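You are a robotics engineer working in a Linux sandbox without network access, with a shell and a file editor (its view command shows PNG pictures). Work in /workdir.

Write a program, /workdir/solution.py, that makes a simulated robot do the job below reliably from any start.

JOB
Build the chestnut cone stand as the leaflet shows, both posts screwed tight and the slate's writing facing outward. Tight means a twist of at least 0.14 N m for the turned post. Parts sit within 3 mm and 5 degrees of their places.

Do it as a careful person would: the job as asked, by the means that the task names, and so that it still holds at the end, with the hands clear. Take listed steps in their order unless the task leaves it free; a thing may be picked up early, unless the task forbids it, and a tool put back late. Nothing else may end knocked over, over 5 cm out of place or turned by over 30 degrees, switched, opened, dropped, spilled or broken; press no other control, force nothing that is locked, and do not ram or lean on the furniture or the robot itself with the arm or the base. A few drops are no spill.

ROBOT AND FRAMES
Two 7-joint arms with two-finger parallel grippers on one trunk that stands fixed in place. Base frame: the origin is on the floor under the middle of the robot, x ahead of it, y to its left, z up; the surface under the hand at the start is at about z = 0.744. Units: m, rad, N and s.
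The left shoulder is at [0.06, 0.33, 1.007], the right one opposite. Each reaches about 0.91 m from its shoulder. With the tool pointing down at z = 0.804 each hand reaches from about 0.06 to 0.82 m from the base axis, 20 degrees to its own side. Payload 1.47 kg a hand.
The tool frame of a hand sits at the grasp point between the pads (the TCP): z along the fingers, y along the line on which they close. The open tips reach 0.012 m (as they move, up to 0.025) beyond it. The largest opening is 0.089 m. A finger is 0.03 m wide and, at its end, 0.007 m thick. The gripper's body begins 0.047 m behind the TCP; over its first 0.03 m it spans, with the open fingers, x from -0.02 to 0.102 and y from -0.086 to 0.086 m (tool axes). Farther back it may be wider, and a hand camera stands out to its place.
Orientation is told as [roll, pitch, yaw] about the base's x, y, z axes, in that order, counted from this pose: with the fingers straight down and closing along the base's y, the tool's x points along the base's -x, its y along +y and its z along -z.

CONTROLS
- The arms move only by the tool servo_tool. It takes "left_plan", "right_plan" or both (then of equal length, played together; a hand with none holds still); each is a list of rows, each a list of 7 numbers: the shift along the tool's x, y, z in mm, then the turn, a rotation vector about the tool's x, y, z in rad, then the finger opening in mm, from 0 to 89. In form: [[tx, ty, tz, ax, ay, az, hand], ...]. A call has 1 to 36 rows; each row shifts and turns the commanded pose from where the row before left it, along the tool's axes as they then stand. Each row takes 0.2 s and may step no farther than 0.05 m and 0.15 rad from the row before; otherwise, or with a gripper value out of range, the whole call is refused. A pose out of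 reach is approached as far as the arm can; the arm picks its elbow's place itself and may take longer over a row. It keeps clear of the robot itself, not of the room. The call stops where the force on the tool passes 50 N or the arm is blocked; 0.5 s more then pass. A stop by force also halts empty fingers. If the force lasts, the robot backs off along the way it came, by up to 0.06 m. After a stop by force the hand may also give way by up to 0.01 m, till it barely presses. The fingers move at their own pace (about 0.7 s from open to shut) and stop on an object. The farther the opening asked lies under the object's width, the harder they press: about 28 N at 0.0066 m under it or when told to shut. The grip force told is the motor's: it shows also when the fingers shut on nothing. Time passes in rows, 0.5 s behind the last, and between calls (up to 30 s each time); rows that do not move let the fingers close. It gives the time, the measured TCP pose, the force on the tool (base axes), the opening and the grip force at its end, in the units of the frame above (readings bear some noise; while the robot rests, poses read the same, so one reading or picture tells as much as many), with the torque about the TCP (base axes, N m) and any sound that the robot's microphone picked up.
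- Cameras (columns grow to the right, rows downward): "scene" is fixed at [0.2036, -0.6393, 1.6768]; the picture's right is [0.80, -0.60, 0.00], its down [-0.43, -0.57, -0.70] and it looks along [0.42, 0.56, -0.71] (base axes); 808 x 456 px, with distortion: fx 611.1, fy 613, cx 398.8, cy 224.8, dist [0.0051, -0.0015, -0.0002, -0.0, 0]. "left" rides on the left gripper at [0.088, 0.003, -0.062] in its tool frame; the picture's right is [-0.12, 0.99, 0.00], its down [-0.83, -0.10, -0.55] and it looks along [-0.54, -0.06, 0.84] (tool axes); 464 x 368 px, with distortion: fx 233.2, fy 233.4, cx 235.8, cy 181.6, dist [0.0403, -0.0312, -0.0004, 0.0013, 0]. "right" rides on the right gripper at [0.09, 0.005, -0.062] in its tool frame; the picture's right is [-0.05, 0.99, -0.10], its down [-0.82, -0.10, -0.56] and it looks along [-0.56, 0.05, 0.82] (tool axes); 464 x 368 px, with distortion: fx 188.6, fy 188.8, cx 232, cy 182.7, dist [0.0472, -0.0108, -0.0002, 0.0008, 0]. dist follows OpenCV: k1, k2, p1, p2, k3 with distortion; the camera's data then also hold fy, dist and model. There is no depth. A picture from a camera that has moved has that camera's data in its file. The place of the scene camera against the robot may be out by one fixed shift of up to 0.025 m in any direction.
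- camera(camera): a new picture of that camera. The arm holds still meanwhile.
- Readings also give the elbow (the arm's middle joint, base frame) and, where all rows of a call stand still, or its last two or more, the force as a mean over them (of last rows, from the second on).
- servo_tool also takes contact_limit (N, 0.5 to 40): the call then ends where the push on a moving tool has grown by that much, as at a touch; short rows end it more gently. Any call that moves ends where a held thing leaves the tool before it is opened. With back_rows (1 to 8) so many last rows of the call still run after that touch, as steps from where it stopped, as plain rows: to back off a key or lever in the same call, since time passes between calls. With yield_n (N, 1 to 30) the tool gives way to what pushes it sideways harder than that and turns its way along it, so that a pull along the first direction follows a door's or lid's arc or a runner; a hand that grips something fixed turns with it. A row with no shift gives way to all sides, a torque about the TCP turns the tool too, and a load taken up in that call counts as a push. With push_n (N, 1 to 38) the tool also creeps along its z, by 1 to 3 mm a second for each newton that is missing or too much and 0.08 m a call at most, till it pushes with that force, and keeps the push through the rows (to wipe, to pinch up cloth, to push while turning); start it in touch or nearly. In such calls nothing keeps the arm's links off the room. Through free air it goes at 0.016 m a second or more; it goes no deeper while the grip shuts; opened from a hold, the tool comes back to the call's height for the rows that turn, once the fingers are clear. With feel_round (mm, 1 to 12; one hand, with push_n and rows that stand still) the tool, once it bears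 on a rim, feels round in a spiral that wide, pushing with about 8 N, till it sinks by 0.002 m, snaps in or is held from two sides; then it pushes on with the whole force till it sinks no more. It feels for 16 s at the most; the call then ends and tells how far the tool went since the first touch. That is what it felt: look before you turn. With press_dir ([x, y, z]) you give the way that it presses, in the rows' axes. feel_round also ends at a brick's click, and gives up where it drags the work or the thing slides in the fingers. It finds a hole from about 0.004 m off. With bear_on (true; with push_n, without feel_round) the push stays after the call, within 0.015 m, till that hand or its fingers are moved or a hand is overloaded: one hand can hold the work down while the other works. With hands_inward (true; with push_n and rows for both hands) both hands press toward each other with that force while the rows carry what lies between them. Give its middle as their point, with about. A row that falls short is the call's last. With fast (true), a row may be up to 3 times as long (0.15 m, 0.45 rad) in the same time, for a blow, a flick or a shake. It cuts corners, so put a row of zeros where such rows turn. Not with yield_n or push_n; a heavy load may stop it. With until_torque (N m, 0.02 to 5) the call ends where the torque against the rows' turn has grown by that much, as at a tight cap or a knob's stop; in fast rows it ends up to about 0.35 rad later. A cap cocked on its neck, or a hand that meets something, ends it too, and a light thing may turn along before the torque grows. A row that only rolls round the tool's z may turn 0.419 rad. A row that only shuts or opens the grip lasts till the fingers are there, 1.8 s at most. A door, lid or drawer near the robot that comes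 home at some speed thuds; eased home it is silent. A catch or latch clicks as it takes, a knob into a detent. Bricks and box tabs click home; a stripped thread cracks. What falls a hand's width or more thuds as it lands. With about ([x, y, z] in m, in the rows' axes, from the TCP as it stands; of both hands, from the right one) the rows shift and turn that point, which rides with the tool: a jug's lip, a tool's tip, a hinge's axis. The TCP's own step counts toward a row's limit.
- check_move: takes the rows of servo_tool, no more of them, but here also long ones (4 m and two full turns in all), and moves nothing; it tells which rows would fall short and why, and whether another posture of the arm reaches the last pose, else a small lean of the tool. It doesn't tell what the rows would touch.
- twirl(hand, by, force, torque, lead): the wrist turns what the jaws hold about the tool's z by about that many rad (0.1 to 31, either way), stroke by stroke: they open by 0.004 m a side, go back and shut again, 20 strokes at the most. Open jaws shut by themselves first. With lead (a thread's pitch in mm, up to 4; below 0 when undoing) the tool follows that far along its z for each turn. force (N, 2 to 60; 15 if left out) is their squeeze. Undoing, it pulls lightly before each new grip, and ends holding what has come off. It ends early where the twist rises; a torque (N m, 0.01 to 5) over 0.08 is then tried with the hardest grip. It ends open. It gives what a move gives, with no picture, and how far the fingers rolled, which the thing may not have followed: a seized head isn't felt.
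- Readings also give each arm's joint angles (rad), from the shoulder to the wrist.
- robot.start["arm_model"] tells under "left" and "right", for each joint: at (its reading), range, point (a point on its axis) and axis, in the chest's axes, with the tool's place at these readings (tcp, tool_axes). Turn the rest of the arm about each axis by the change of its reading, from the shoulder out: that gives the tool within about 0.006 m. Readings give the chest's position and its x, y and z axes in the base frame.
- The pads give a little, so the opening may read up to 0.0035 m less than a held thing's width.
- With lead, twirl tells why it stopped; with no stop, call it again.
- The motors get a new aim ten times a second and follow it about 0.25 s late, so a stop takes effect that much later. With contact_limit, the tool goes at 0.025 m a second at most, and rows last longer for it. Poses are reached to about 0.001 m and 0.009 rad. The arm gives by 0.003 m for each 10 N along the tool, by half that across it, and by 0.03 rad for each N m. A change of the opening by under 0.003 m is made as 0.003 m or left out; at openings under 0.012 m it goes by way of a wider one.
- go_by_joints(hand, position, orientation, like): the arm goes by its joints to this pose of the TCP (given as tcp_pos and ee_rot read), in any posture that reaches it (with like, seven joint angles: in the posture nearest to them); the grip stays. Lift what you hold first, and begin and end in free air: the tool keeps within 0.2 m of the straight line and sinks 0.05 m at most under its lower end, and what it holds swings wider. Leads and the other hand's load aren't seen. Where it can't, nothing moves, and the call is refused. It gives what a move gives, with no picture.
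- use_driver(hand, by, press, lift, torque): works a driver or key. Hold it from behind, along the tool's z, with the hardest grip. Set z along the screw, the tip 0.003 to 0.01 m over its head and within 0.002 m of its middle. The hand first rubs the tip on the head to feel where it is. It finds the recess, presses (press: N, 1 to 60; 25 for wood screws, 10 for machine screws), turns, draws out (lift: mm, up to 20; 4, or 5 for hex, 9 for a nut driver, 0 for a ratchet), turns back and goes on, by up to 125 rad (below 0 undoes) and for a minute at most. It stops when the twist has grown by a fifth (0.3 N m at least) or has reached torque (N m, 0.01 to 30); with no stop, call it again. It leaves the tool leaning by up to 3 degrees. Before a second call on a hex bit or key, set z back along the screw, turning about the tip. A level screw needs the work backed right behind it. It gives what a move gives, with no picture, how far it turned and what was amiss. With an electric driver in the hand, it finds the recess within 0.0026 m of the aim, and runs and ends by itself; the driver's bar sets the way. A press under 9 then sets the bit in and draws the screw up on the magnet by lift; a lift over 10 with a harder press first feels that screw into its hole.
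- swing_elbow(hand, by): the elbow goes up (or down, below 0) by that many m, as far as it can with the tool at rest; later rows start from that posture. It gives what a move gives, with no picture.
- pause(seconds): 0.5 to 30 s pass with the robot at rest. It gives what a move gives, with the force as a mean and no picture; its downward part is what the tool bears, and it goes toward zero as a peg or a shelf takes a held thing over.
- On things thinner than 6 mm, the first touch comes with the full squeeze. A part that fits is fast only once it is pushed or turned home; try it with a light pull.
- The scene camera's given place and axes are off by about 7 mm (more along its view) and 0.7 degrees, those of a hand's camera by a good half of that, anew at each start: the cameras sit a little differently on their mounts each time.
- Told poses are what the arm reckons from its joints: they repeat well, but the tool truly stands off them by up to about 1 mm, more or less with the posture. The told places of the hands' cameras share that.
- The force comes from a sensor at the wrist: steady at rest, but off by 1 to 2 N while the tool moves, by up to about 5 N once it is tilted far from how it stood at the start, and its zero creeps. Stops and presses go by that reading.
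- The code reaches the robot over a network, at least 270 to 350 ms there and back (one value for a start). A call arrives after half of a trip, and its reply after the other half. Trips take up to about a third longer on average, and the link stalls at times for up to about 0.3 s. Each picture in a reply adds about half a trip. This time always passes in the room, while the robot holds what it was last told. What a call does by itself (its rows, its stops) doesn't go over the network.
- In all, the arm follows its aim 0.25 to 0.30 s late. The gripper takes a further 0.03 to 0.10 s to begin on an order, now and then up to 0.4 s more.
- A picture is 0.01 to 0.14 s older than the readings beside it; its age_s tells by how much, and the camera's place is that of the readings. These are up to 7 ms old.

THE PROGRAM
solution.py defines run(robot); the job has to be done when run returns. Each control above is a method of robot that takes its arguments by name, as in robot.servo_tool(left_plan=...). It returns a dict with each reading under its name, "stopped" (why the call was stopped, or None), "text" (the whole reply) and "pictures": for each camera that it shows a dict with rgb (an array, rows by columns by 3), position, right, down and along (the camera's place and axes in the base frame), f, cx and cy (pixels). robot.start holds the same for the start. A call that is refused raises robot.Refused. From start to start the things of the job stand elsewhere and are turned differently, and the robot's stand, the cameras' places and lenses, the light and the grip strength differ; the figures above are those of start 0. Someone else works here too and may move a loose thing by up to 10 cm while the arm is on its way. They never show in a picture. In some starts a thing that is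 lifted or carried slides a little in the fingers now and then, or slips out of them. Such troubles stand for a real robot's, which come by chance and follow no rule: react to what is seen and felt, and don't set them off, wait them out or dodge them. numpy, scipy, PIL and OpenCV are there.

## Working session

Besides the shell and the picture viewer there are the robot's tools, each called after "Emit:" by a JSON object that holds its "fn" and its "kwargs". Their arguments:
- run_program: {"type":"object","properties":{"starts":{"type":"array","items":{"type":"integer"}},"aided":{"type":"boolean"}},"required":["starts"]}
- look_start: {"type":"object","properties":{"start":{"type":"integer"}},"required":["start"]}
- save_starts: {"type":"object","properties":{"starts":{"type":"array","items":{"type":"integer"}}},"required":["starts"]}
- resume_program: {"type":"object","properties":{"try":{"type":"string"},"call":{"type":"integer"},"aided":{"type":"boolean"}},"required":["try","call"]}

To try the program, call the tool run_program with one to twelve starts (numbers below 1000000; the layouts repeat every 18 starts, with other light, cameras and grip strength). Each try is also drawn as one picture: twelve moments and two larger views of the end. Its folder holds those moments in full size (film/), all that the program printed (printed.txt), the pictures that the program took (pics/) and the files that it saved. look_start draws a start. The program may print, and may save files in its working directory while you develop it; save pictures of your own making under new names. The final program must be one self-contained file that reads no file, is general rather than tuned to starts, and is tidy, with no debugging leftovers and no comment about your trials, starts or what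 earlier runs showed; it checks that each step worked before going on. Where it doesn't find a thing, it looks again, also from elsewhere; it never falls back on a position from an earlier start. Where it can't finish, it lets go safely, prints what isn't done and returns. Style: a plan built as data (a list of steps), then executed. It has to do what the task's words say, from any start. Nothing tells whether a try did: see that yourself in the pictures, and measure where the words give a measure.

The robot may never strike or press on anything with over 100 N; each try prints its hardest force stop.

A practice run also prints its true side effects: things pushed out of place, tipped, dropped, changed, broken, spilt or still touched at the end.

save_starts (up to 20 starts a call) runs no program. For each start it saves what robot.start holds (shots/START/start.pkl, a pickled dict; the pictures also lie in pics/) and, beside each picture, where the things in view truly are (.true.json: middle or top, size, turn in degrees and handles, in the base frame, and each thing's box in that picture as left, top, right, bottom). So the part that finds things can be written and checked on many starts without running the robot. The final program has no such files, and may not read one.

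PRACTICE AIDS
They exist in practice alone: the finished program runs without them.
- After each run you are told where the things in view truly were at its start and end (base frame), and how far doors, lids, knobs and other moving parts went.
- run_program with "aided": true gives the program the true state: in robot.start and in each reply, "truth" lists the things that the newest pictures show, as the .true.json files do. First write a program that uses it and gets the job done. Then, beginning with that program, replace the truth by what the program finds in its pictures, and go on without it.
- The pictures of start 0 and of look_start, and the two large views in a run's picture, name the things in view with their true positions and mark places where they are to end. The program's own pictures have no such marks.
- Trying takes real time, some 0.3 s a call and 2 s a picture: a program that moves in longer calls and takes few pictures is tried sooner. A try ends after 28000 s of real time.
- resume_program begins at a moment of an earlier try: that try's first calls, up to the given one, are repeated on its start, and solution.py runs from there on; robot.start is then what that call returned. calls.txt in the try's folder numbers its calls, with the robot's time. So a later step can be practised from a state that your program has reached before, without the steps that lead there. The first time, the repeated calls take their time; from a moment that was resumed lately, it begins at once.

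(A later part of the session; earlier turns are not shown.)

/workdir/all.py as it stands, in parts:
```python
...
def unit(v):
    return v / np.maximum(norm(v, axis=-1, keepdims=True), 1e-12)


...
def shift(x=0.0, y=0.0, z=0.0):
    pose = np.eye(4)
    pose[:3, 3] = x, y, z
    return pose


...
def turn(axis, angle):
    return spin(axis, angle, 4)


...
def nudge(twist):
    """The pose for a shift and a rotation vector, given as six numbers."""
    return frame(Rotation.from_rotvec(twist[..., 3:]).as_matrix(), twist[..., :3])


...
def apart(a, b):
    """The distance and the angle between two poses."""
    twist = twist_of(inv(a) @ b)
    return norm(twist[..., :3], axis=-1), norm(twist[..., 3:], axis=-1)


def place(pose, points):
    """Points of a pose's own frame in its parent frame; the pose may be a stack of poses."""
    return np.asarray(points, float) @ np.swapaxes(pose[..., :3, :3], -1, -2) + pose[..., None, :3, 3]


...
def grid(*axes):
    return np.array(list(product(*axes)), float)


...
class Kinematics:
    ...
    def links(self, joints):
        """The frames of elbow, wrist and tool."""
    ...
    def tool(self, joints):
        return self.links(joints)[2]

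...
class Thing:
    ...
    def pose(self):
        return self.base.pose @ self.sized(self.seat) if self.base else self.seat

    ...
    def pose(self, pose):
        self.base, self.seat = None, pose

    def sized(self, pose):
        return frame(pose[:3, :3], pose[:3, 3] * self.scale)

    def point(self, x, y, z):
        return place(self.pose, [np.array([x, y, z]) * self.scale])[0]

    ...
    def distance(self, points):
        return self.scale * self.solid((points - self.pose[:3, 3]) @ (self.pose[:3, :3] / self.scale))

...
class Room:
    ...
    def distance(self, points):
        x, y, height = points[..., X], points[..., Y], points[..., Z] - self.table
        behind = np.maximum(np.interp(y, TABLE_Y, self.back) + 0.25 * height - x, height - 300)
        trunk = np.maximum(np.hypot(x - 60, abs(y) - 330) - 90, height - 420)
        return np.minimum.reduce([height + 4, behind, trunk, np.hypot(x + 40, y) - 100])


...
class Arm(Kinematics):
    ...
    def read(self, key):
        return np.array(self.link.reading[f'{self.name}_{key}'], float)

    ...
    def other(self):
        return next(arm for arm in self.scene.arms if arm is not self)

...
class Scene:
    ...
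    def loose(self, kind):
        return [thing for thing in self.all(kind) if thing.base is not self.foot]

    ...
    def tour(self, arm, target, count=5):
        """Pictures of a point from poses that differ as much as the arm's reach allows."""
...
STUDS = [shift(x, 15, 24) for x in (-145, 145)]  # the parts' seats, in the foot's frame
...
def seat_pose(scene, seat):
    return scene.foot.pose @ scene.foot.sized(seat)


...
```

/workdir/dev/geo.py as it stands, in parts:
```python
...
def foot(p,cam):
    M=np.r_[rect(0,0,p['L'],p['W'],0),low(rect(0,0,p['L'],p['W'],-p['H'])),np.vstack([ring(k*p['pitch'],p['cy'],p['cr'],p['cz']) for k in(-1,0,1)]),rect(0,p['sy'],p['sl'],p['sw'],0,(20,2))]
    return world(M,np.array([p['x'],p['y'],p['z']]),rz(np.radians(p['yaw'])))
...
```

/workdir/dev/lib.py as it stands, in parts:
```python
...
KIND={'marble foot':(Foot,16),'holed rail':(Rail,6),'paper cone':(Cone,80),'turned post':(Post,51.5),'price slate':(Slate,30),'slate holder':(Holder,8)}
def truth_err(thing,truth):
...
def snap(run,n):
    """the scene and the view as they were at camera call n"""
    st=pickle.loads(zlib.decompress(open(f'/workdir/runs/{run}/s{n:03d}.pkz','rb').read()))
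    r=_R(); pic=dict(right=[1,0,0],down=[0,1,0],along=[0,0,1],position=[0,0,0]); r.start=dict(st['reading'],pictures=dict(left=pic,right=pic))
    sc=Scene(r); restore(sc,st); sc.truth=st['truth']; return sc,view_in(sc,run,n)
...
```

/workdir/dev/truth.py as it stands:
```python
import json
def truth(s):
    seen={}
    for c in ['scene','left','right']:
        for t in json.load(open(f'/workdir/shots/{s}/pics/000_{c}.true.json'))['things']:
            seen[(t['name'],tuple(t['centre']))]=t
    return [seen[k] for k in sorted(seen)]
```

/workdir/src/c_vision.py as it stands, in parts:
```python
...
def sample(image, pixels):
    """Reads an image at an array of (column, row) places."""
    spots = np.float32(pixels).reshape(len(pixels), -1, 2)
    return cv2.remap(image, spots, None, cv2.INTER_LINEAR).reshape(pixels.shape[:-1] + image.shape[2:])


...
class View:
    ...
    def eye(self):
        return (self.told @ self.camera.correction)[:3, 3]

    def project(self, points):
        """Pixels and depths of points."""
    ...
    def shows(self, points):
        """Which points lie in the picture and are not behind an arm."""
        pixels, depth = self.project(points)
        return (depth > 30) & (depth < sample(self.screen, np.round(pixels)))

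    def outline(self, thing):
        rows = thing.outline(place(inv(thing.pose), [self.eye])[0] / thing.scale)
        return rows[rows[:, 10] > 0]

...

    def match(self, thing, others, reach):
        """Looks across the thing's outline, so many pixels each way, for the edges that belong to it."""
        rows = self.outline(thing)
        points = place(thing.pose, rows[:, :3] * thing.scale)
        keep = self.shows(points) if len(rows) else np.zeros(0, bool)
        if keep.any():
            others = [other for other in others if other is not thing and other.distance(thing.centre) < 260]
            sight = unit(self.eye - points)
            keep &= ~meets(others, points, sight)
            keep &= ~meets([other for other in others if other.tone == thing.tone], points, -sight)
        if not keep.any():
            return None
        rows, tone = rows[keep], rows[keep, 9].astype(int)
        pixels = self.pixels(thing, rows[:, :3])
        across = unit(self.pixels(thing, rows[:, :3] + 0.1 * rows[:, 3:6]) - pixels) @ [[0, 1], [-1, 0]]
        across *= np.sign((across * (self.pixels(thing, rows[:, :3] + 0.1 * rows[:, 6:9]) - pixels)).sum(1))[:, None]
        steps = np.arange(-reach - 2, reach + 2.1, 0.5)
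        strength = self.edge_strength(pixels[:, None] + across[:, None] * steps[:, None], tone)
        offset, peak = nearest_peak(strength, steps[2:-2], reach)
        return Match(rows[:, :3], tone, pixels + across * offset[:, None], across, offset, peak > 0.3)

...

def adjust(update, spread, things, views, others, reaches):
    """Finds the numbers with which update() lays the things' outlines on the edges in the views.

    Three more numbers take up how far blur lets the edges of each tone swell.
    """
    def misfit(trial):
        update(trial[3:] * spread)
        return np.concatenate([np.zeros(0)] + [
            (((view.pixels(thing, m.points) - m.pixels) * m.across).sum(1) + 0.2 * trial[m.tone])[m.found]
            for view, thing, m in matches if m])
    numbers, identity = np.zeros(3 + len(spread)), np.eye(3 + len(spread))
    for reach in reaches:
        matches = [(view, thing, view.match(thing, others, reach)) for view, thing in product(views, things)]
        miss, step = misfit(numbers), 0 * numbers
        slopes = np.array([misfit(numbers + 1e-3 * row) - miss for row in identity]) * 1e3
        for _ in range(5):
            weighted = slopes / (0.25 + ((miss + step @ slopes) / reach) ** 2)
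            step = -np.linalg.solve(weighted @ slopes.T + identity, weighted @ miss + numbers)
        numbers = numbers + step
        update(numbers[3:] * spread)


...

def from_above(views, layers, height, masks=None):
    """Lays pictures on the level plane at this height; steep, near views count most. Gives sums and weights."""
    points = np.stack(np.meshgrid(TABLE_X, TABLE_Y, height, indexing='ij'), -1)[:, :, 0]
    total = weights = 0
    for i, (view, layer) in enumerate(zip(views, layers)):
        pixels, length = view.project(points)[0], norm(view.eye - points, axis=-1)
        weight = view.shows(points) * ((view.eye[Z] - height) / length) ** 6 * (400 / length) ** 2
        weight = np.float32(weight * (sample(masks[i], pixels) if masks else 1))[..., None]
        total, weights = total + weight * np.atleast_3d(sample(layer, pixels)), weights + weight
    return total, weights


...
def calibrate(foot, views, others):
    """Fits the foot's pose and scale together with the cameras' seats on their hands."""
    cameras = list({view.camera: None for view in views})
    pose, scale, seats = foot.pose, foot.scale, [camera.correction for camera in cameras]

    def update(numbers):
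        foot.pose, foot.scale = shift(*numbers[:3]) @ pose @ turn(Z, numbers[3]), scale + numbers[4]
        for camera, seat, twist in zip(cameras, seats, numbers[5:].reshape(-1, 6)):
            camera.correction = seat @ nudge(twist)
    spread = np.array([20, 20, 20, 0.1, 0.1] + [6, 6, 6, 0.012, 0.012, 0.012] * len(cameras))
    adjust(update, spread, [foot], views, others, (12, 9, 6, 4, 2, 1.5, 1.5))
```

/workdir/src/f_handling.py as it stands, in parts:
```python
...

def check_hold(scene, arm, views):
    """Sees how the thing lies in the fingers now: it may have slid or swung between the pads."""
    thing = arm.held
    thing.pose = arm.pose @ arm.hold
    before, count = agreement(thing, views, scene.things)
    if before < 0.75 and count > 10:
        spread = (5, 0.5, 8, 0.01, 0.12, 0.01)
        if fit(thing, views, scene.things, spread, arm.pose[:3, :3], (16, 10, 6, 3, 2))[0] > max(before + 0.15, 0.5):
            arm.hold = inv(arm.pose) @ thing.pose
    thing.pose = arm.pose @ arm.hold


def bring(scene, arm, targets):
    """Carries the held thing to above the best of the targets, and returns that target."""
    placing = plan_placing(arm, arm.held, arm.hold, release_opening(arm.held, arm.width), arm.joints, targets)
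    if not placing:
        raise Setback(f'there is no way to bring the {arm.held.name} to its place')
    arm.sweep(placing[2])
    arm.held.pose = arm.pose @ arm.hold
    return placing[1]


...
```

View /tmp/m.jpg

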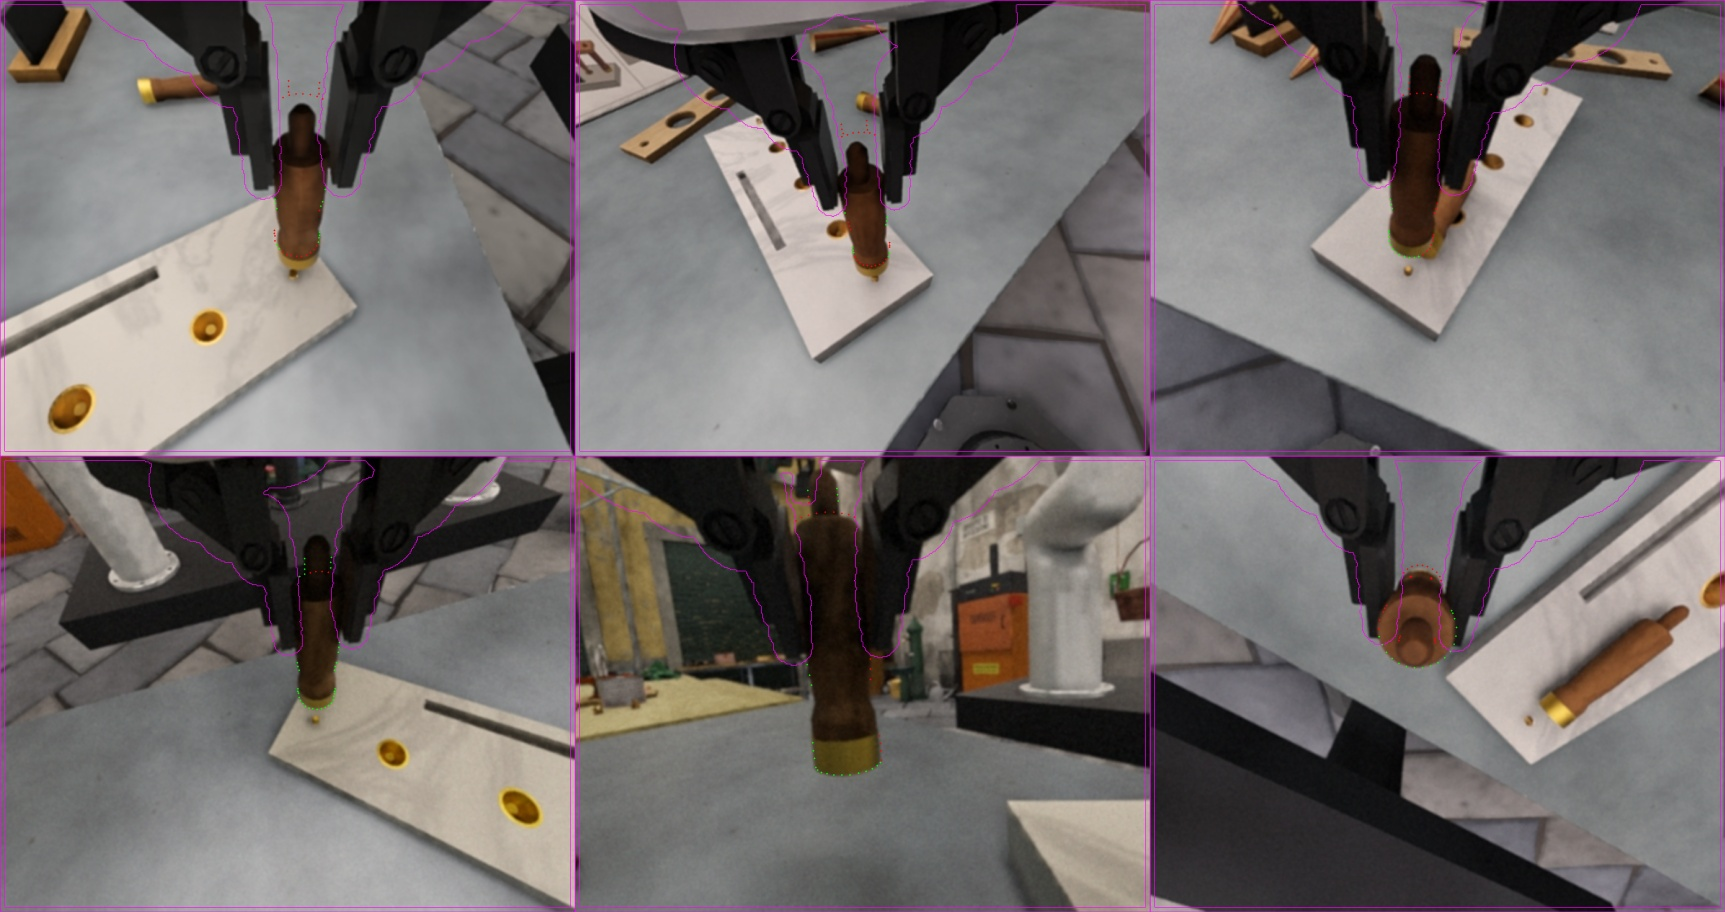

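```bash
cd /workdir/dev; cat > t2.py <<'EOF'
from lib import *
from truth import truth
from collections import Counter
print(Counter((t['name'],t.get('tilt')) for s in range(38) for t in truth(s)))
sc,v=snap('014_start1',15 if 0 else int(sorted(glob.glob('/workdir/runs/014_start1/s0*.pkz'))[3][-7:-4]))
sc2,_=snap('014_start1',21); sc.things,sc.foot,sc.room=sc2.things,sc2.foot,sc2.room
a=sc.arms[1]; sc.view_from=lambda arm,j:(print(j,arm.tool(j)[:3,3],arm.tool(j)[:3,2],[f[:3,3].round() for f in arm.links(j)]))
sc.tour(a,sc.foot.centre); print(sc2.arms[1].joints,[f[:3,3].round() for f in sc.arms[0].links(sc.arms[0].joints)])
ims=[]
for s in range(18,38):
    im=cv2.imread(f'/workdir/shots/{s}/pics/000_scene.png'); ims.append(im[20:330,380:780])
cv2.imwrite('/tmp/m.jpg',np.vstack([np.hstack(ims[i:i+5]) for i in range(0,20,5)]))
EOF
python3 t2.py; cd ..; grep -h twirl runs/014_*/log.txt | sed -e 's/.*-> //' -e 's/F\[.*T\[[^]]*\]//' -e 's/ \+/ /g'
```

```text
Counter({('paper cone', 80): 114, ('turned post', 91): 76, ('holed rail', 0): 38, ('marble foot', 0): 38, ('price slate', 0): 38, ('slate holder', 0): 9})
[ 0.69  0.5   0.18  1.42 -0.14  1.17 -2.25] [489.22 122.42 951.69] [ 0.07  0.01 -1.  ] [array([ 198., -203., 1239.]), array([ 425.,   61., 1194.]), array([489., 122., 952.])]
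[ 0.24  0.72 -0.    1.5   0.88  1.38 -1.65] [564.82 -28.34 860.57] [-0.4   0.68 -0.61] [array([ 285., -276., 1194.]), array([ 597., -201., 1049.]), array([565., -28., 861.])]
[0.34 0.35 0.18 1.79 0.55 1.02 0.27] [508.42  25.61 926.29] [-0.19  0.46 -0.87] [array([ 197., -272., 1265.]), array([ 483., -106., 1147.]), array([508.,  26., 926.])]
[ 1.18  0.46  0.13  1.77 -0.89  1.2   0.87] [349.84 155.54 894.78] [ 0.64 -0.25 -0.73] [array([ 120., -165., 1247.]), array([ 196.,  146., 1102.]), array([350., 156., 895.])]
[ 1.14  0.93  0.19  0.91 -0.7   1.65  2.13] [391.64 214.03 902.21] [ 0.41 -0.42 -0.81] [array([ 162.,  -84., 1140.]), array([ 268.,  250., 1126.]), array([392., 214., 902.])]
[0.36 0.35 0.15 1.79 0.56 1.02 0.27] [array([  21.,  296., 1300.]), array([ 275.,  529., 1367.]), array([ 364.,  612., 1139.])]
[ 469.5 -136.4 864.4] w37.6 g0.0 fingers rolled: 17.628
[ 469.8 -136.7 862.2] w37.6 g0.0 the twist at the wrist rose to the torque asked for fingers rolled: 9.913
[421.6 26.3 858.3] w38.0 g0.1 fingers rolled: 18.5
[421.6 26.2 857.6] w38.0 g0.1 the twist at the wrist rose to the torque asked for fingers rolled: 8.535
[526.3 -7.1 869.3] w0.0 g22.8 the grip shut on nothing heard: thud fingers rolled: 4.363
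[421.4 49.1 866.2] w36.0 g0.1 fingers rolled: 18.85
[420.8 48.1 864.6] w36.0 g0.1 the twist at the wrist rose to the torque asked for fingers rolled: 11.065
[687.6 -88. 866.3] w36.0 g0.0 fingers rolled: 19.373
[687.1 -88.1 864.5] w36.0 g0.1 the twist at the wrist rose to the torque asked for fingers rolled: 10.786
[ 454.5 -150.1 841.4] w32.3 g0.1 fingers rolled: 17.628
[ 454. -150.5 839.6] w32.3 g0.0 the twist at the wrist rose to the torque asked for fingers rolled: 11.676
[ 493.3 -143.1 858.4] w35.2 g0.1 fingers rolled: 19.373
[ 493.9 -142.5 857.5] w35.2 g0.1 the twist at the wrist rose to the torque asked for fingers rolled: 8.535
[383.3 12.7 882.4] w0.0 g22.8 the grip shut on nothing fingers rolled: 4.189
[375.9 4.4 863.3] w0.0 g23.3 the grip shut on nothing heard: thud, thud, thud fingers rolled: 0.873
[386. 8.5 862.2] w35.6 g0.2 fingers rolled: 19.548
[386.4 9.2 861.9] w35.6 g0.0 the twist at the wrist rose to the torque asked for fingers rolled: 2.304
```

View /tmp/m.jpg

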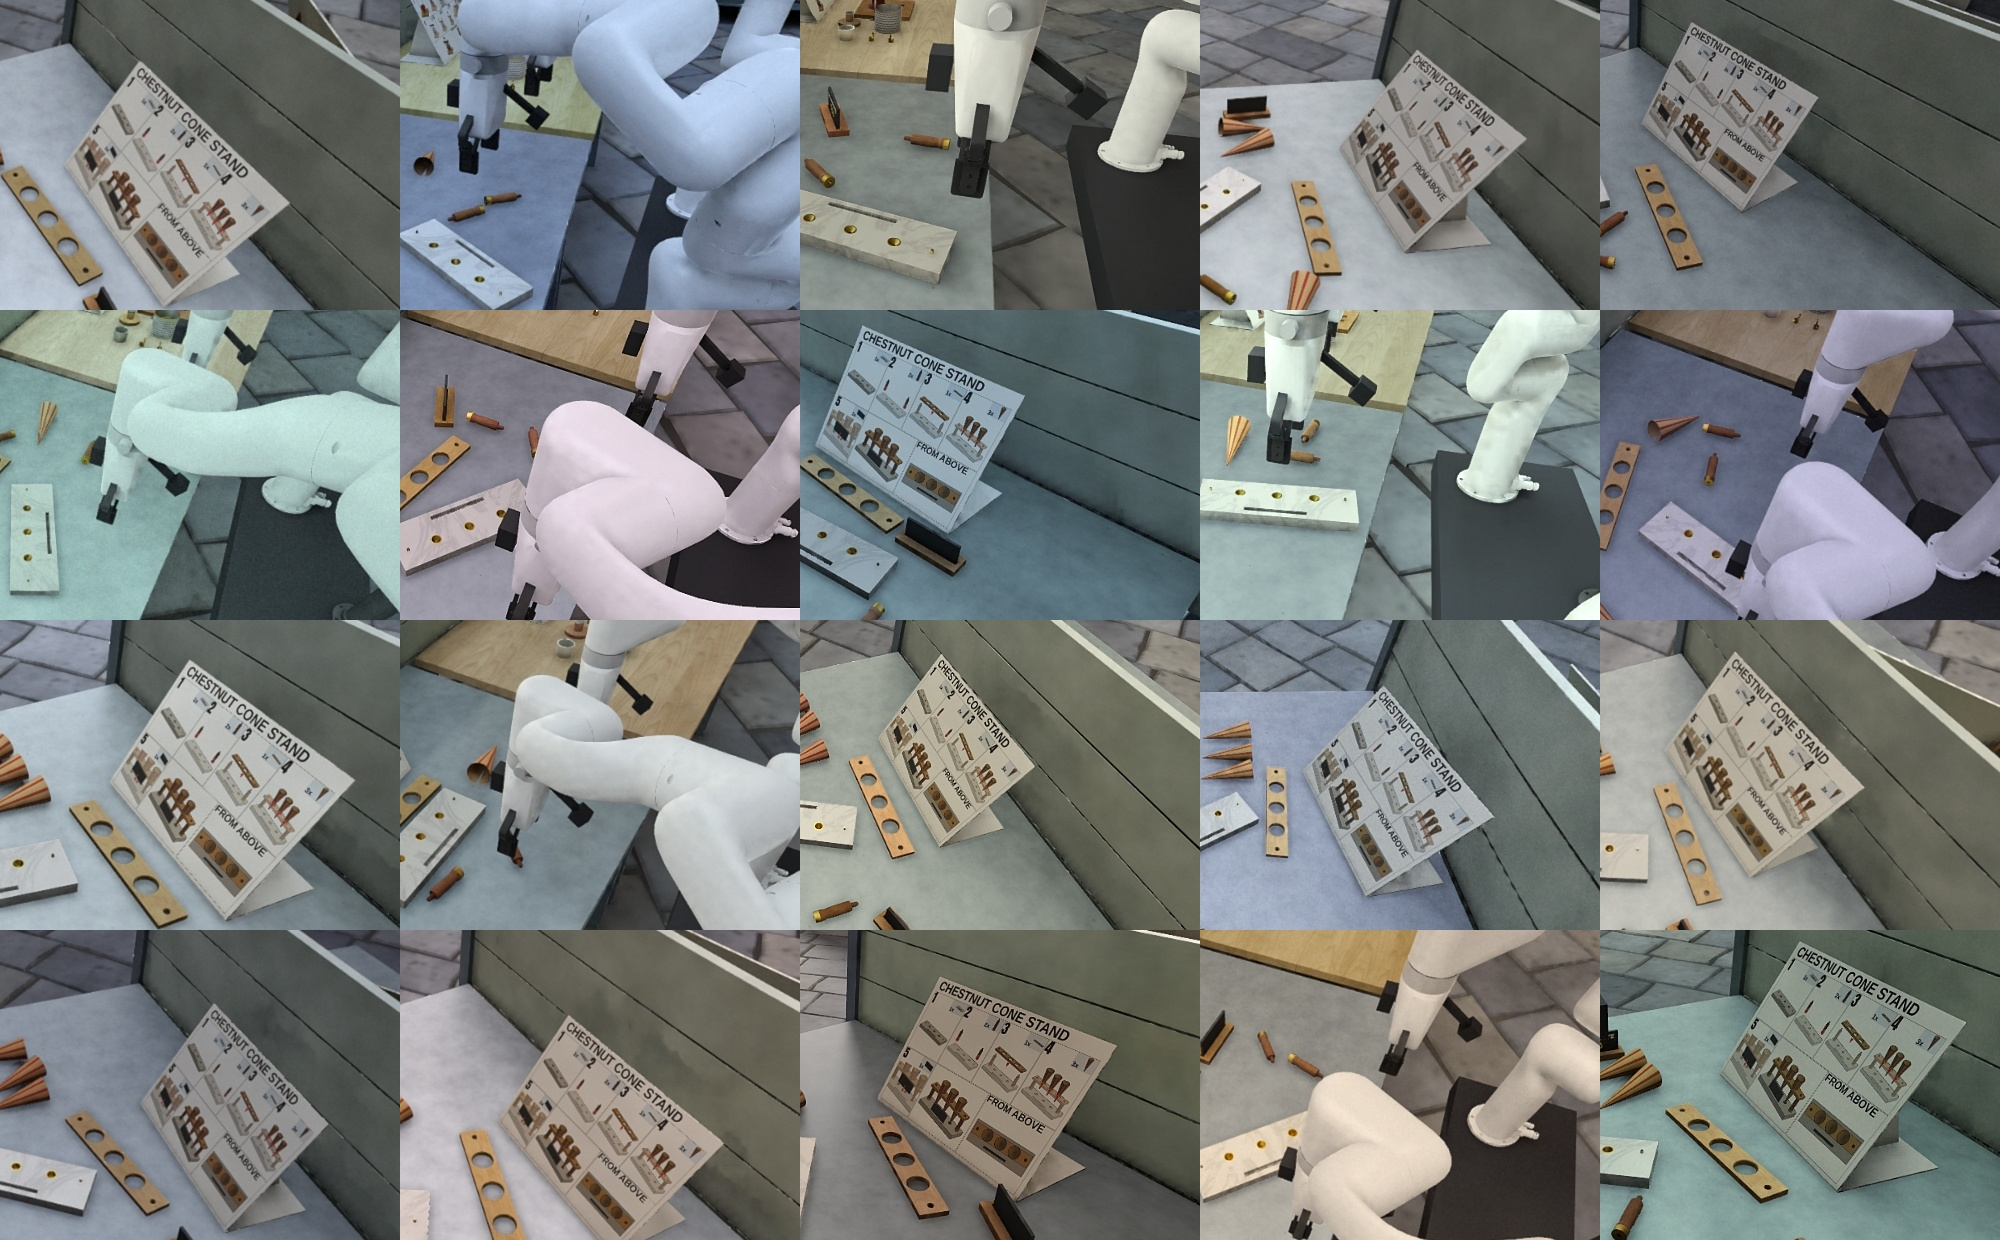

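```bash
cd /workdir; git init -q 2>/dev/null; printf 'runs\nshots\nstart0\n__pycache__\nall.py\n' > .gitignore; git add -A >/dev/null 2>&1; git commit -qm v1 2>/dev/null; python3 - <<'EOF'
import re
p='src/c_vision.py'; s=open(p).read()
s=s.replace('''    def match(self, thing, others, reach):
''','''    def crossings(self, thing, rows):
        """The pixels of outline rows, and the directions in the picture that lead out of the thing there."""
        pixels = self.pixels(thing, rows[:, :3])
        along, out = (self.pixels(thing, rows[:, :3] + 0.1 * way) - pixels for way in (rows[:, 3:6], rows[:, 6:9]))
        across = unit(along) @ [[0, 1], [-1, 0]]
        return pixels, across * np.sign((across * out).sum(1, keepdims=True))

    def match(self, thing, others, reach):
''')
a=s.index("        pixels = self.pixels(thing, rows[:, :3])\n        across = unit(self.pixels"); b=s.index("        steps = np.arange(-reach")
s=s[:a]+"        pixels, across = self.crossings(thing, rows)\n"+s[b:]
s=s.replace('''    def outline(self, thing):
''','''    def zoom(self, thing):
        """Pixels to the mm at a thing's distance."""
        return self.focal[0] / max(norm(thing.centre - self.eye), 100)

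    def outline(self, thing):
''')
a=s.index("def adjust("); b=s.index("def from_above(")
s=s[:a]+'''def adjust(update, spread, things, views, others, reaches, slack=1.0):
    """Finds the numbers with which update() lays the things' outlines on the edges in the views.

    More numbers take up how far blur lets each tone swell and, as slack allows, how far each view is off.
    """
    def misfit(trial):
        update(trial[:count] * spread)
        swell, errors = 0.2 * trial[count:count + 3], dict(zip(views, trial[count + 3:].reshape(-1, 3)))
        misses = [np.zeros(0)]
        for view, thing, m in matches:
            error = slack * errors[view] * np.hypot([0.3, 0.3, 0.2], view.zoom(thing) * np.array([0.6, 0.6, 0.3]))
            miss = ((view.pixels(thing, m.points) + error[:2] - m.pixels) * m.across).sum(1) + swell[m.tone] + error[2]
            misses.append(miss[m.found] / max(slack * view.zoom(thing), 1))
        return np.concatenate(misses)
    count = len(spread)
    numbers = np.zeros(count + 3 + 3 * len(views))
    identity = np.eye(len(numbers))
    for reach in reaches:
        matches = [(view, thing, m) for view, thing in product(views, things) if (m := view.match(thing, others, reach))]
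        miss, step = misfit(numbers), 0 * numbers
        slopes = np.array([misfit(numbers + 1e-3 * row) - miss for row in identity]) * 1e3
        for _ in range(5):
            weighted = slopes / (0.25 + ((miss + step @ slopes) / reach) ** 2) / (1 + slack)
            step = -np.linalg.solve(weighted @ slopes.T + identity, weighted @ miss + numbers)
        numbers = numbers + step
        update(numbers[:count] * spread)


def fit(thing, views, others, spread=(8, 8, 0, 0, 0, 0.1), pivot=None, reaches=(9, 6, 3, 2, 1.5)):
    """Moves a thing onto its outline; spread tells how free it is to shift along and turn about the pivot's axes."""
    pivot, free = shift(*thing.centre) if pivot is None else pivot, np.flatnonzero(spread)
    start = inv(pivot) @ thing.pose

    def update(numbers):
        thing.pose = pivot @ nudge(numbers @ np.eye(6)[free]) @ start
    riders = [other for other in others if other.base is thing and isinstance(thing, Holder)]
    adjust(update, np.array(spread)[free], [thing] + riders, views, others, reaches)
    return agreement(thing, views, others)


def agreement(thing, views, others, within=1.6):
    """The share of the thing's outline that is found where it should be, and how many points were looked at."""
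    hits = count = 0
    for view in views:
        limit = within * max(0.7 * view.zoom(thing), 1)
        if match := view.match(thing, others, limit + 1):
            hits, count = hits + (match.found & (abs(match.offset) < limit)).sum(), count + len(match.found)
    return hits / (count + 2), count


def support(thing, poses, views):
    """For each of many poses near the thing's own, how many points of its outline would lie on edges."""
    total = 0
    for view in views:
        rows = view.outline(thing)
        across = view.crossings(thing, rows)[1] * max(1.5 * view.zoom(thing), 2)
        points = place(poses, rows[:, :3] * thing.scale)
        pixels = view.project(points)[0]
        inside, outside = (sample(view.tones, pixels + side * across)[..., thing.tone] for side in (-1, 1))
        total = total + np.where(view.shows(points), inside - 0.7 * outside, 0.5).sum(1)
    return total


'''+s[b:]
s=s.replace("(12, 9, 6, 4, 2, 1.5, 1.5))","(12, 9, 6, 4, 2, 1.5, 1.5), slack=0)")
open(p,'w').write(s)
p='src/f_handling.py'; s=open(p).read()
a=s.index("def check_hold("); b=s.index("def bring(")
s=s[:a]+'''def check_hold(scene, arm, views):
    """Sees how the thing lies in the fingers now: it may have slid, most likely downward, or swung between the pads."""
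    thing, tool = arm.held, arm.pose
    thing.pose = known = tool @ arm.hold
    before, count = agreement(thing, views, scene.things)
    slips = grid(range(-26, 27, 2), [0], range(-26, 27, 2), [0], 0.025 * np.sinh(np.linspace(-3, 3, 11)), [0])
    sinking = np.maximum(slips[:, :3] @ -tool[Z, :3], 0)
    doubt = 0.1 * sinking + 0.4 * norm(slips[:, :3] + np.outer(sinking, tool[Z, :3]), axis=1) + 40 * abs(slips[:, 4])
    poses = tool @ nudge(slips) @ arm.hold
    thing.pose = poses[np.argmax(support(thing, poses, views) - doubt)]
    spread = (1.5, 1.5, 2, 0.02, 0.02, 0.01) if isinstance(thing, Rail) else (1, 0.2, 1.5, 0.003, 0.01, 0.003)
    after, _ = fit(thing, views, scene.things, spread, tool, (5, 3, 2))
    if count > 10 and after > max(before + 0.08, 0.45):
        arm.hold = inv(tool) @ thing.pose
    else:
        thing.pose = known


'''+s[b:]
open(p,'w').write(s)
EOF
cd dev; cat > t3.py <<'EOF'
from lib import *
import lib
def terr(th,truth):
    c=[t for t in truth if t['name'] in KIND and KIND[t['name']][0] is type(th)]
    if not c: return ''
    t=min(c,key=lambda t:norm(th.centre-1000*np.array(t['centre'])))
    return '%s tilt %.1f/%d'%(truth_err(th,truth)[:3].round(1),np.degrees(np.arccos(min(1,th.pose[2,2]))),t['tilt'])
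if __name__=='__main__':
  for d in sorted(glob.glob('/workdir/runs/014_*')):
    run=d.split('/')[-1]; log=open(d+'/log.txt').read()
    for n in re.findall(r'^ *(\d+) +[\d.]+  > check_hold',log,re.M):
        sc,v=snap(run,int(n)); a=v.arm; a.held.pose=a.pose@a.hold; e0=terr(a.held,v.truth); g0=agreement(a.held,[v],sc.things); t=time.time()
        check_hold(sc,a,[v]); print(run,n,a.held.name,e0,'%.2f/%d'%g0,'->',terr(a.held,v.truth),'%.2f/%d'%agreement(a.held,[v],sc.things),'%.1fs'%(time.time()-t))
  for run,n in (('0',71),('3',81),('6',77),('9',197),('10',77),('16',99),('16',134)):
    sc,v=snap('014_start'+run,n); p=min(sc.loose(Post),key=lambda p:norm(p.centre-v.arm.pose[:3,3])); st=min(STUDS,key=lambda s:apart(seat_pose(sc,s),p.pose)[0]); p.pose=seat_pose(sc,st)
    m=v.match(p,sc.things,4); print(run,n,agreement(p,[v],sc.things),'swell mm',np.median(m.offset[m.found])/v.zoom(p),fit(p,[v],sc.things,(2,2,4,.04,.04,0)),terr(p,v.truth))
EOF
OMP_NUM_THREADS=1 python3 t3.py
```

```text
014_start0 49 post [0.3 1.4 0.4] tilt 0.2/1 0.62/40 -> [0.3 1.4 0.4] tilt 0.2/1 0.62/40 0.3s
014_start0 64 post [ 0.6  0.  -0.8] tilt 0.3/0 0.86/40 -> [ 0.6  0.  -0.8] tilt 0.3/0 0.86/40 0.2s
014_start0 95 post [-8.  -3.5 18.6] tilt 0.4/1 0.26/40 -> [-0.6  0.8 -1.6] tilt 0.1/1 0.84/54 0.2s
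014_start10 55 post [ 0.2  0.1 -2.4] tilt 0.2/0 0.57/45 -> [ 0.2  0.1 -2.4] tilt 0.2/0 0.57/45 0.2s
014_start10 70 post [ 1.1 -1.   0.1] tilt 0.1/1 0.83/40 -> [ 1.1 -1.   0.1] tilt 0.1/1 0.83/40 0.2s
014_start13 74 post [ 1.6 -0.5 -1.5] tilt 0.2/0 0.43/40 -> [ 2.4 -1.   1.8] tilt 1.5/0 0.67/40 0.2s
014_start13 90 post [ 0.7  0.7 16.7] tilt 0.2/1 0.37/39 -> [0.5 1.1 1. ] tilt 0.7/1 0.86/47 0.2s
014_start16 77 post [-0.6  0.6  0.1] tilt 0.3/1 0.78/39 -> [-0.6  0.6  0.1] tilt 0.3/1 0.78/39 0.2s
014_start16 92 post [ 0.8  0.8 -0.1] tilt 0.2/0 0.81/41 -> [ 0.8  0.8 -0.1] tilt 0.2/0 0.81/41 0.2s
014_start16 111 post [-0.2  0.4 -1.5] tilt 0.2/1 0.77/42 -> [-0.2  0.4 -1.5] tilt 0.2/1 0.77/42 0.3s
014_start16 127 post [0.4 0.5 0.4] tilt 0.0/0 0.76/40 -> [0.4 0.5 0.4] tilt 0.0/0 0.76/40 0.2s
014_start16 156 rail [2.7 4.3 6.5] tilt 0.1/1 0.30/42 -> [0.6 0.3 0.8] tilt 0.2/1 0.89/44 0.4s
014_start16 204 cone [-0.1  0.6 -0. ] tilt 0.1/0 0.48/27 -> [-0.2 -0.1 -1.1] tilt 1.4/0 0.77/24 0.1s
014_start16 297 cone [-0.8  3.5 -0.5] tilt 0.1/4 0.62/38 -> [-1.3  4.2 -2. ] tilt 0.3/4 0.72/38 0.2s
014_start3 58 post [ 0.4 -1.3 -0.4] tilt 0.1/0 0.51/41 -> [ 0.6 -1.6  2.4] tilt 1.8/0 0.71/43 0.2s
014_start3 74 post [-0.9 -0.3 -1.4] tilt 0.2/0 0.85/38 -> [-0.9 -0.3 -1.4] tilt 0.2/0 0.85/38 0.2s
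014_start3 106 post [-0.   1.6 -1.9] tilt 0.7/6 0.36/40 -> [-1.3 -0.7 -3. ] tilt 4.9/6 0.79/37 0.2s
014_start3 110 post [-1.4 -0.2 -2.8] tilt 0.6/6 0.18/31 -> [-2.5 -2.4 -2.6] tilt 3.9/6 0.72/30 0.2s
014_start6 55 post [ 0.2 -0.6 -3. ] tilt 0.0/0 0.48/40 -> [ 0.1 -0.3 -2.6] tilt 1.0/0 0.56/41 0.2s
014_start6 70 post [-0.2  1.6  1. ] tilt 0.3/0 0.76/40 -> [-0.2  1.6  1. ] tilt 0.3/0 0.76/40 0.2s
014_start9 71 post [ 0.9 -0.5 -3. ] tilt 0.2/1 0.55/42 -> [ 1.5 -1.5  2.8] tilt 1.5/1 0.68/48 0.2s
014_start9 86 post [-0.3 -0.5 18. ] tilt 0.2/0 0.23/38 -> [-0.4 -0.2  0.2] tilt 0.4/0 0.57/47 0.2s
014_start9 116 post [ 0.7 -0.6 -1.6] tilt 0.2/1 0.40/45 -> [ 1.2 -0.2  1.8] tilt 2.3/1 0.82/42 0.2s
014_start9 131 post [ 0.4 -1.   0.5] tilt 0.2/0 0.53/28 -> [ 0.5 -0.9 -0.6] tilt 0.3/0 0.65/29 0.2s
014_start9 175 post [-0.7  0.7 -3.1] tilt 0.2/0 0.63/41 -> [-0.7  0.7 -3.1] tilt 0.2/0 0.63/41 0.1s
014_start9 190 post [ 0.3 -0.1 -0.4] tilt 0.3/1 0.80/39 -> [ 0.3 -0.1 -0.4] tilt 0.3/1 0.80/39 0.1s
0 71 (np.float64(0.8088235294117647), 66) swell mm -0.03401718091425302 (np.float64(0.8), 53) [ 0.3 -0.  -3.9] tilt 2.2/0
3 81 (np.float64(0.8208955223880597), 65) swell mm -0.492021701417657 (np.float64(0.7818181818181819), 53) [-1.   0.1 -2.3] tilt 1.2/0
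6 77 (np.float64(0.75), 66) swell mm -0.031010405248924698 (np.float64(0.8), 53) [-0.3 -0.5 -3.2] tilt 2.0/0
9 197 (np.float64(0.8382352941176471), 66) swell mm -0.3128424713695068 (np.float64(0.8), 53) [ 0.4  0.4 -1.6] tilt 1.1/0
10 77 (np.float64(0.7794117647058824), 66) swell mm -0.2808709191580619 (np.float64(0.8), 53) [ 0.9  0.5 -3.6] tilt 1.5/0
16 99 (np.float64(0.5735294117647058), 66) swell mm 0.6932090185585839 (np.float64(0.7272727272727273), 53) [ 1.3 -0.1 -1.6] tilt 2.2/0
16 134 (np.float64(0.7647058823529411), 66) swell mm 0.3044202725475202 (np.float64(0.7272727272727273), 53) [ 1.8  0.4 -1.3] tilt 1.5/0
```

```bash
cd /workdir/dev; cat > t4.py <<'EOF'
from lib import *
from collections import defaultdict
import lib
def true_thing(t,k):
    K,h=KIND[t['name']]; th=K(k)
    if t['tilt']<2: R=turn(Z,radians(t['yaw']))
    elif K is Post and t['tilt']==91 or K is Cone and t['tilt']==80: R=turn(Z,radians(t['yaw']-(90 if K is Cone else 0)))@th.sized(K.rests[0])
    else: return None
    th.pose=R; th.pose=shift(*(1000*np.array(t['centre'])-th.point(0,0,h)))@R; return th
if __name__=='__main__':
  R=defaultdict(list)
  for d in sorted(glob.glob('/workdir/runs/014_*')):
    run=d.split('/')[-1]
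    for f in sorted(glob.glob(d+'/s*.pkz'))[14:]:
        sc,v=snap(run,int(f[-7:-4]))
        if len(sc.things)<5 or '_start1/' in f: continue
        ths=[x for x in (true_thing(t,sc.foot.scale) for t in v.truth if t['name'] in KIND) if x]
        for th in ths:
            if type(th) not in (Post,Cone) or norm(th.centre-v.eye)>330: continue
            th.pose=shift(z=.6)@th.pose
            if agreement(th,[v],ths)[0]<.5: continue
            m=v.match(th,ths,3*max(1,v.zoom(th)))
            for p,o,fd in zip(m.points,m.offset,m.found):
                R[th.name,round(p[2]/(1 if th.name=='post' else 20))].append(o*v.project(place(th.pose,[p*th.scale]))[1][0]/v.focal[0] if fd else np.nan)
  for k in sorted(R): a=np.array(R[k]); print(k,len(a),'found %.2f med %.2f'%(np.isfinite(a).mean(),np.nanmedian(a)),np.nanpercentile(a,[25,75]))
EOF
OMP_NUM_THREADS=1 python3 t4.py; python3 - <<'EOF'
import cv2,zlib,pickle,numpy as np
st=pickle.loads(zlib.decompress(open('/workdir/runs/014_start9/s116.pkz','rb').read())); a=st['pic']['rgb'][::-1,::-1,::-1][90:240,290:440]
st=pickle.loads(zlib.decompress(open('/workdir/runs/014_start13/s090.pkz','rb').read())); b=st['pic']['rgb'][::-1,::-1,::-1][190:340,0:270]
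cv2.imwrite('/tmp/m.jpg',cv2.resize(np.hstack([a,b]),None,fx=4,fy=4,interpolation=cv2.INTER_CUBIC))
EOF
```

```text
('cone', 0) 16 found 1.00 med 0.03 [-0.35  0.69]
('cone', 1) 62 found 1.00 med 0.21 [-0.3   0.46]
('cone', 2) 65 found 0.98 med 0.24 [-0.38  0.53]
('cone', 3) 63 found 0.95 med 0.07 [-0.54  0.58]
('cone', 4) 78 found 0.99 med -0.10 [-0.56  0.33]
('cone', 5) 62 found 0.97 med -0.14 [-0.43  0.28]
('cone', 6) 60 found 1.00 med 0.11 [-0.36  0.86]
('cone', 7) 46 found 1.00 med -0.23 [-0.48  0.27]
('cone', 8) 151 found 0.95 med -0.57 [-2.29  0.19]
('post', 0) 828 found 1.00 med 0.23 [-0.44  0.76]
('post', 3) 125 found 1.00 med -0.05 [-0.73  0.33]
('post', 6) 125 found 1.00 med -0.00 [-0.61  0.43]
('post', 9) 126 found 1.00 med 0.03 [-0.52  0.46]
('post', 31) 129 found 0.99 med 0.19 [-0.31  0.9 ]
('post', 34) 126 found 0.99 med -0.10 [-0.54  0.42]
('post', 38) 129 found 0.98 med -0.22 [-0.58  0.26]
('post', 46) 113 found 0.99 med -0.39 [-0.79  0.04]
('post', 50) 111 found 0.99 med -0.36 [-0.83  0.04]
('post', 54) 107 found 0.99 med -0.43 [-0.73  0.01]
('post', 57) 107 found 1.00 med -0.42 [-0.72  0.02]
('post', 61) 108 found 1.00 med -0.40 [-0.73  0.05]
('post', 65) 106 found 1.00 med -0.39 [-0.72  0.08]
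('post', 69) 110 found 1.00 med -0.36 [-0.76  0.14]
('post', 73) 111 found 1.00 med -0.22 [-0.69  0.19]
('post', 77) 110 found 1.00 med -0.23 [-0.65  0.17]
('post', 81) 108 found 1.00 med -0.31 [-0.77  0.15]
('post', 84) 894 found 0.85 med -0.78 [-1.28  0.  ]
('post', 93) 132 found 0.67 med 0.52 [-0.31  2.5 ]
('post', 95) 132 found 0.92 med 0.80 [-0.24  2.19]
('post', 97) 131 found 0.96 med 0.16 [-0.34  0.9 ]
```

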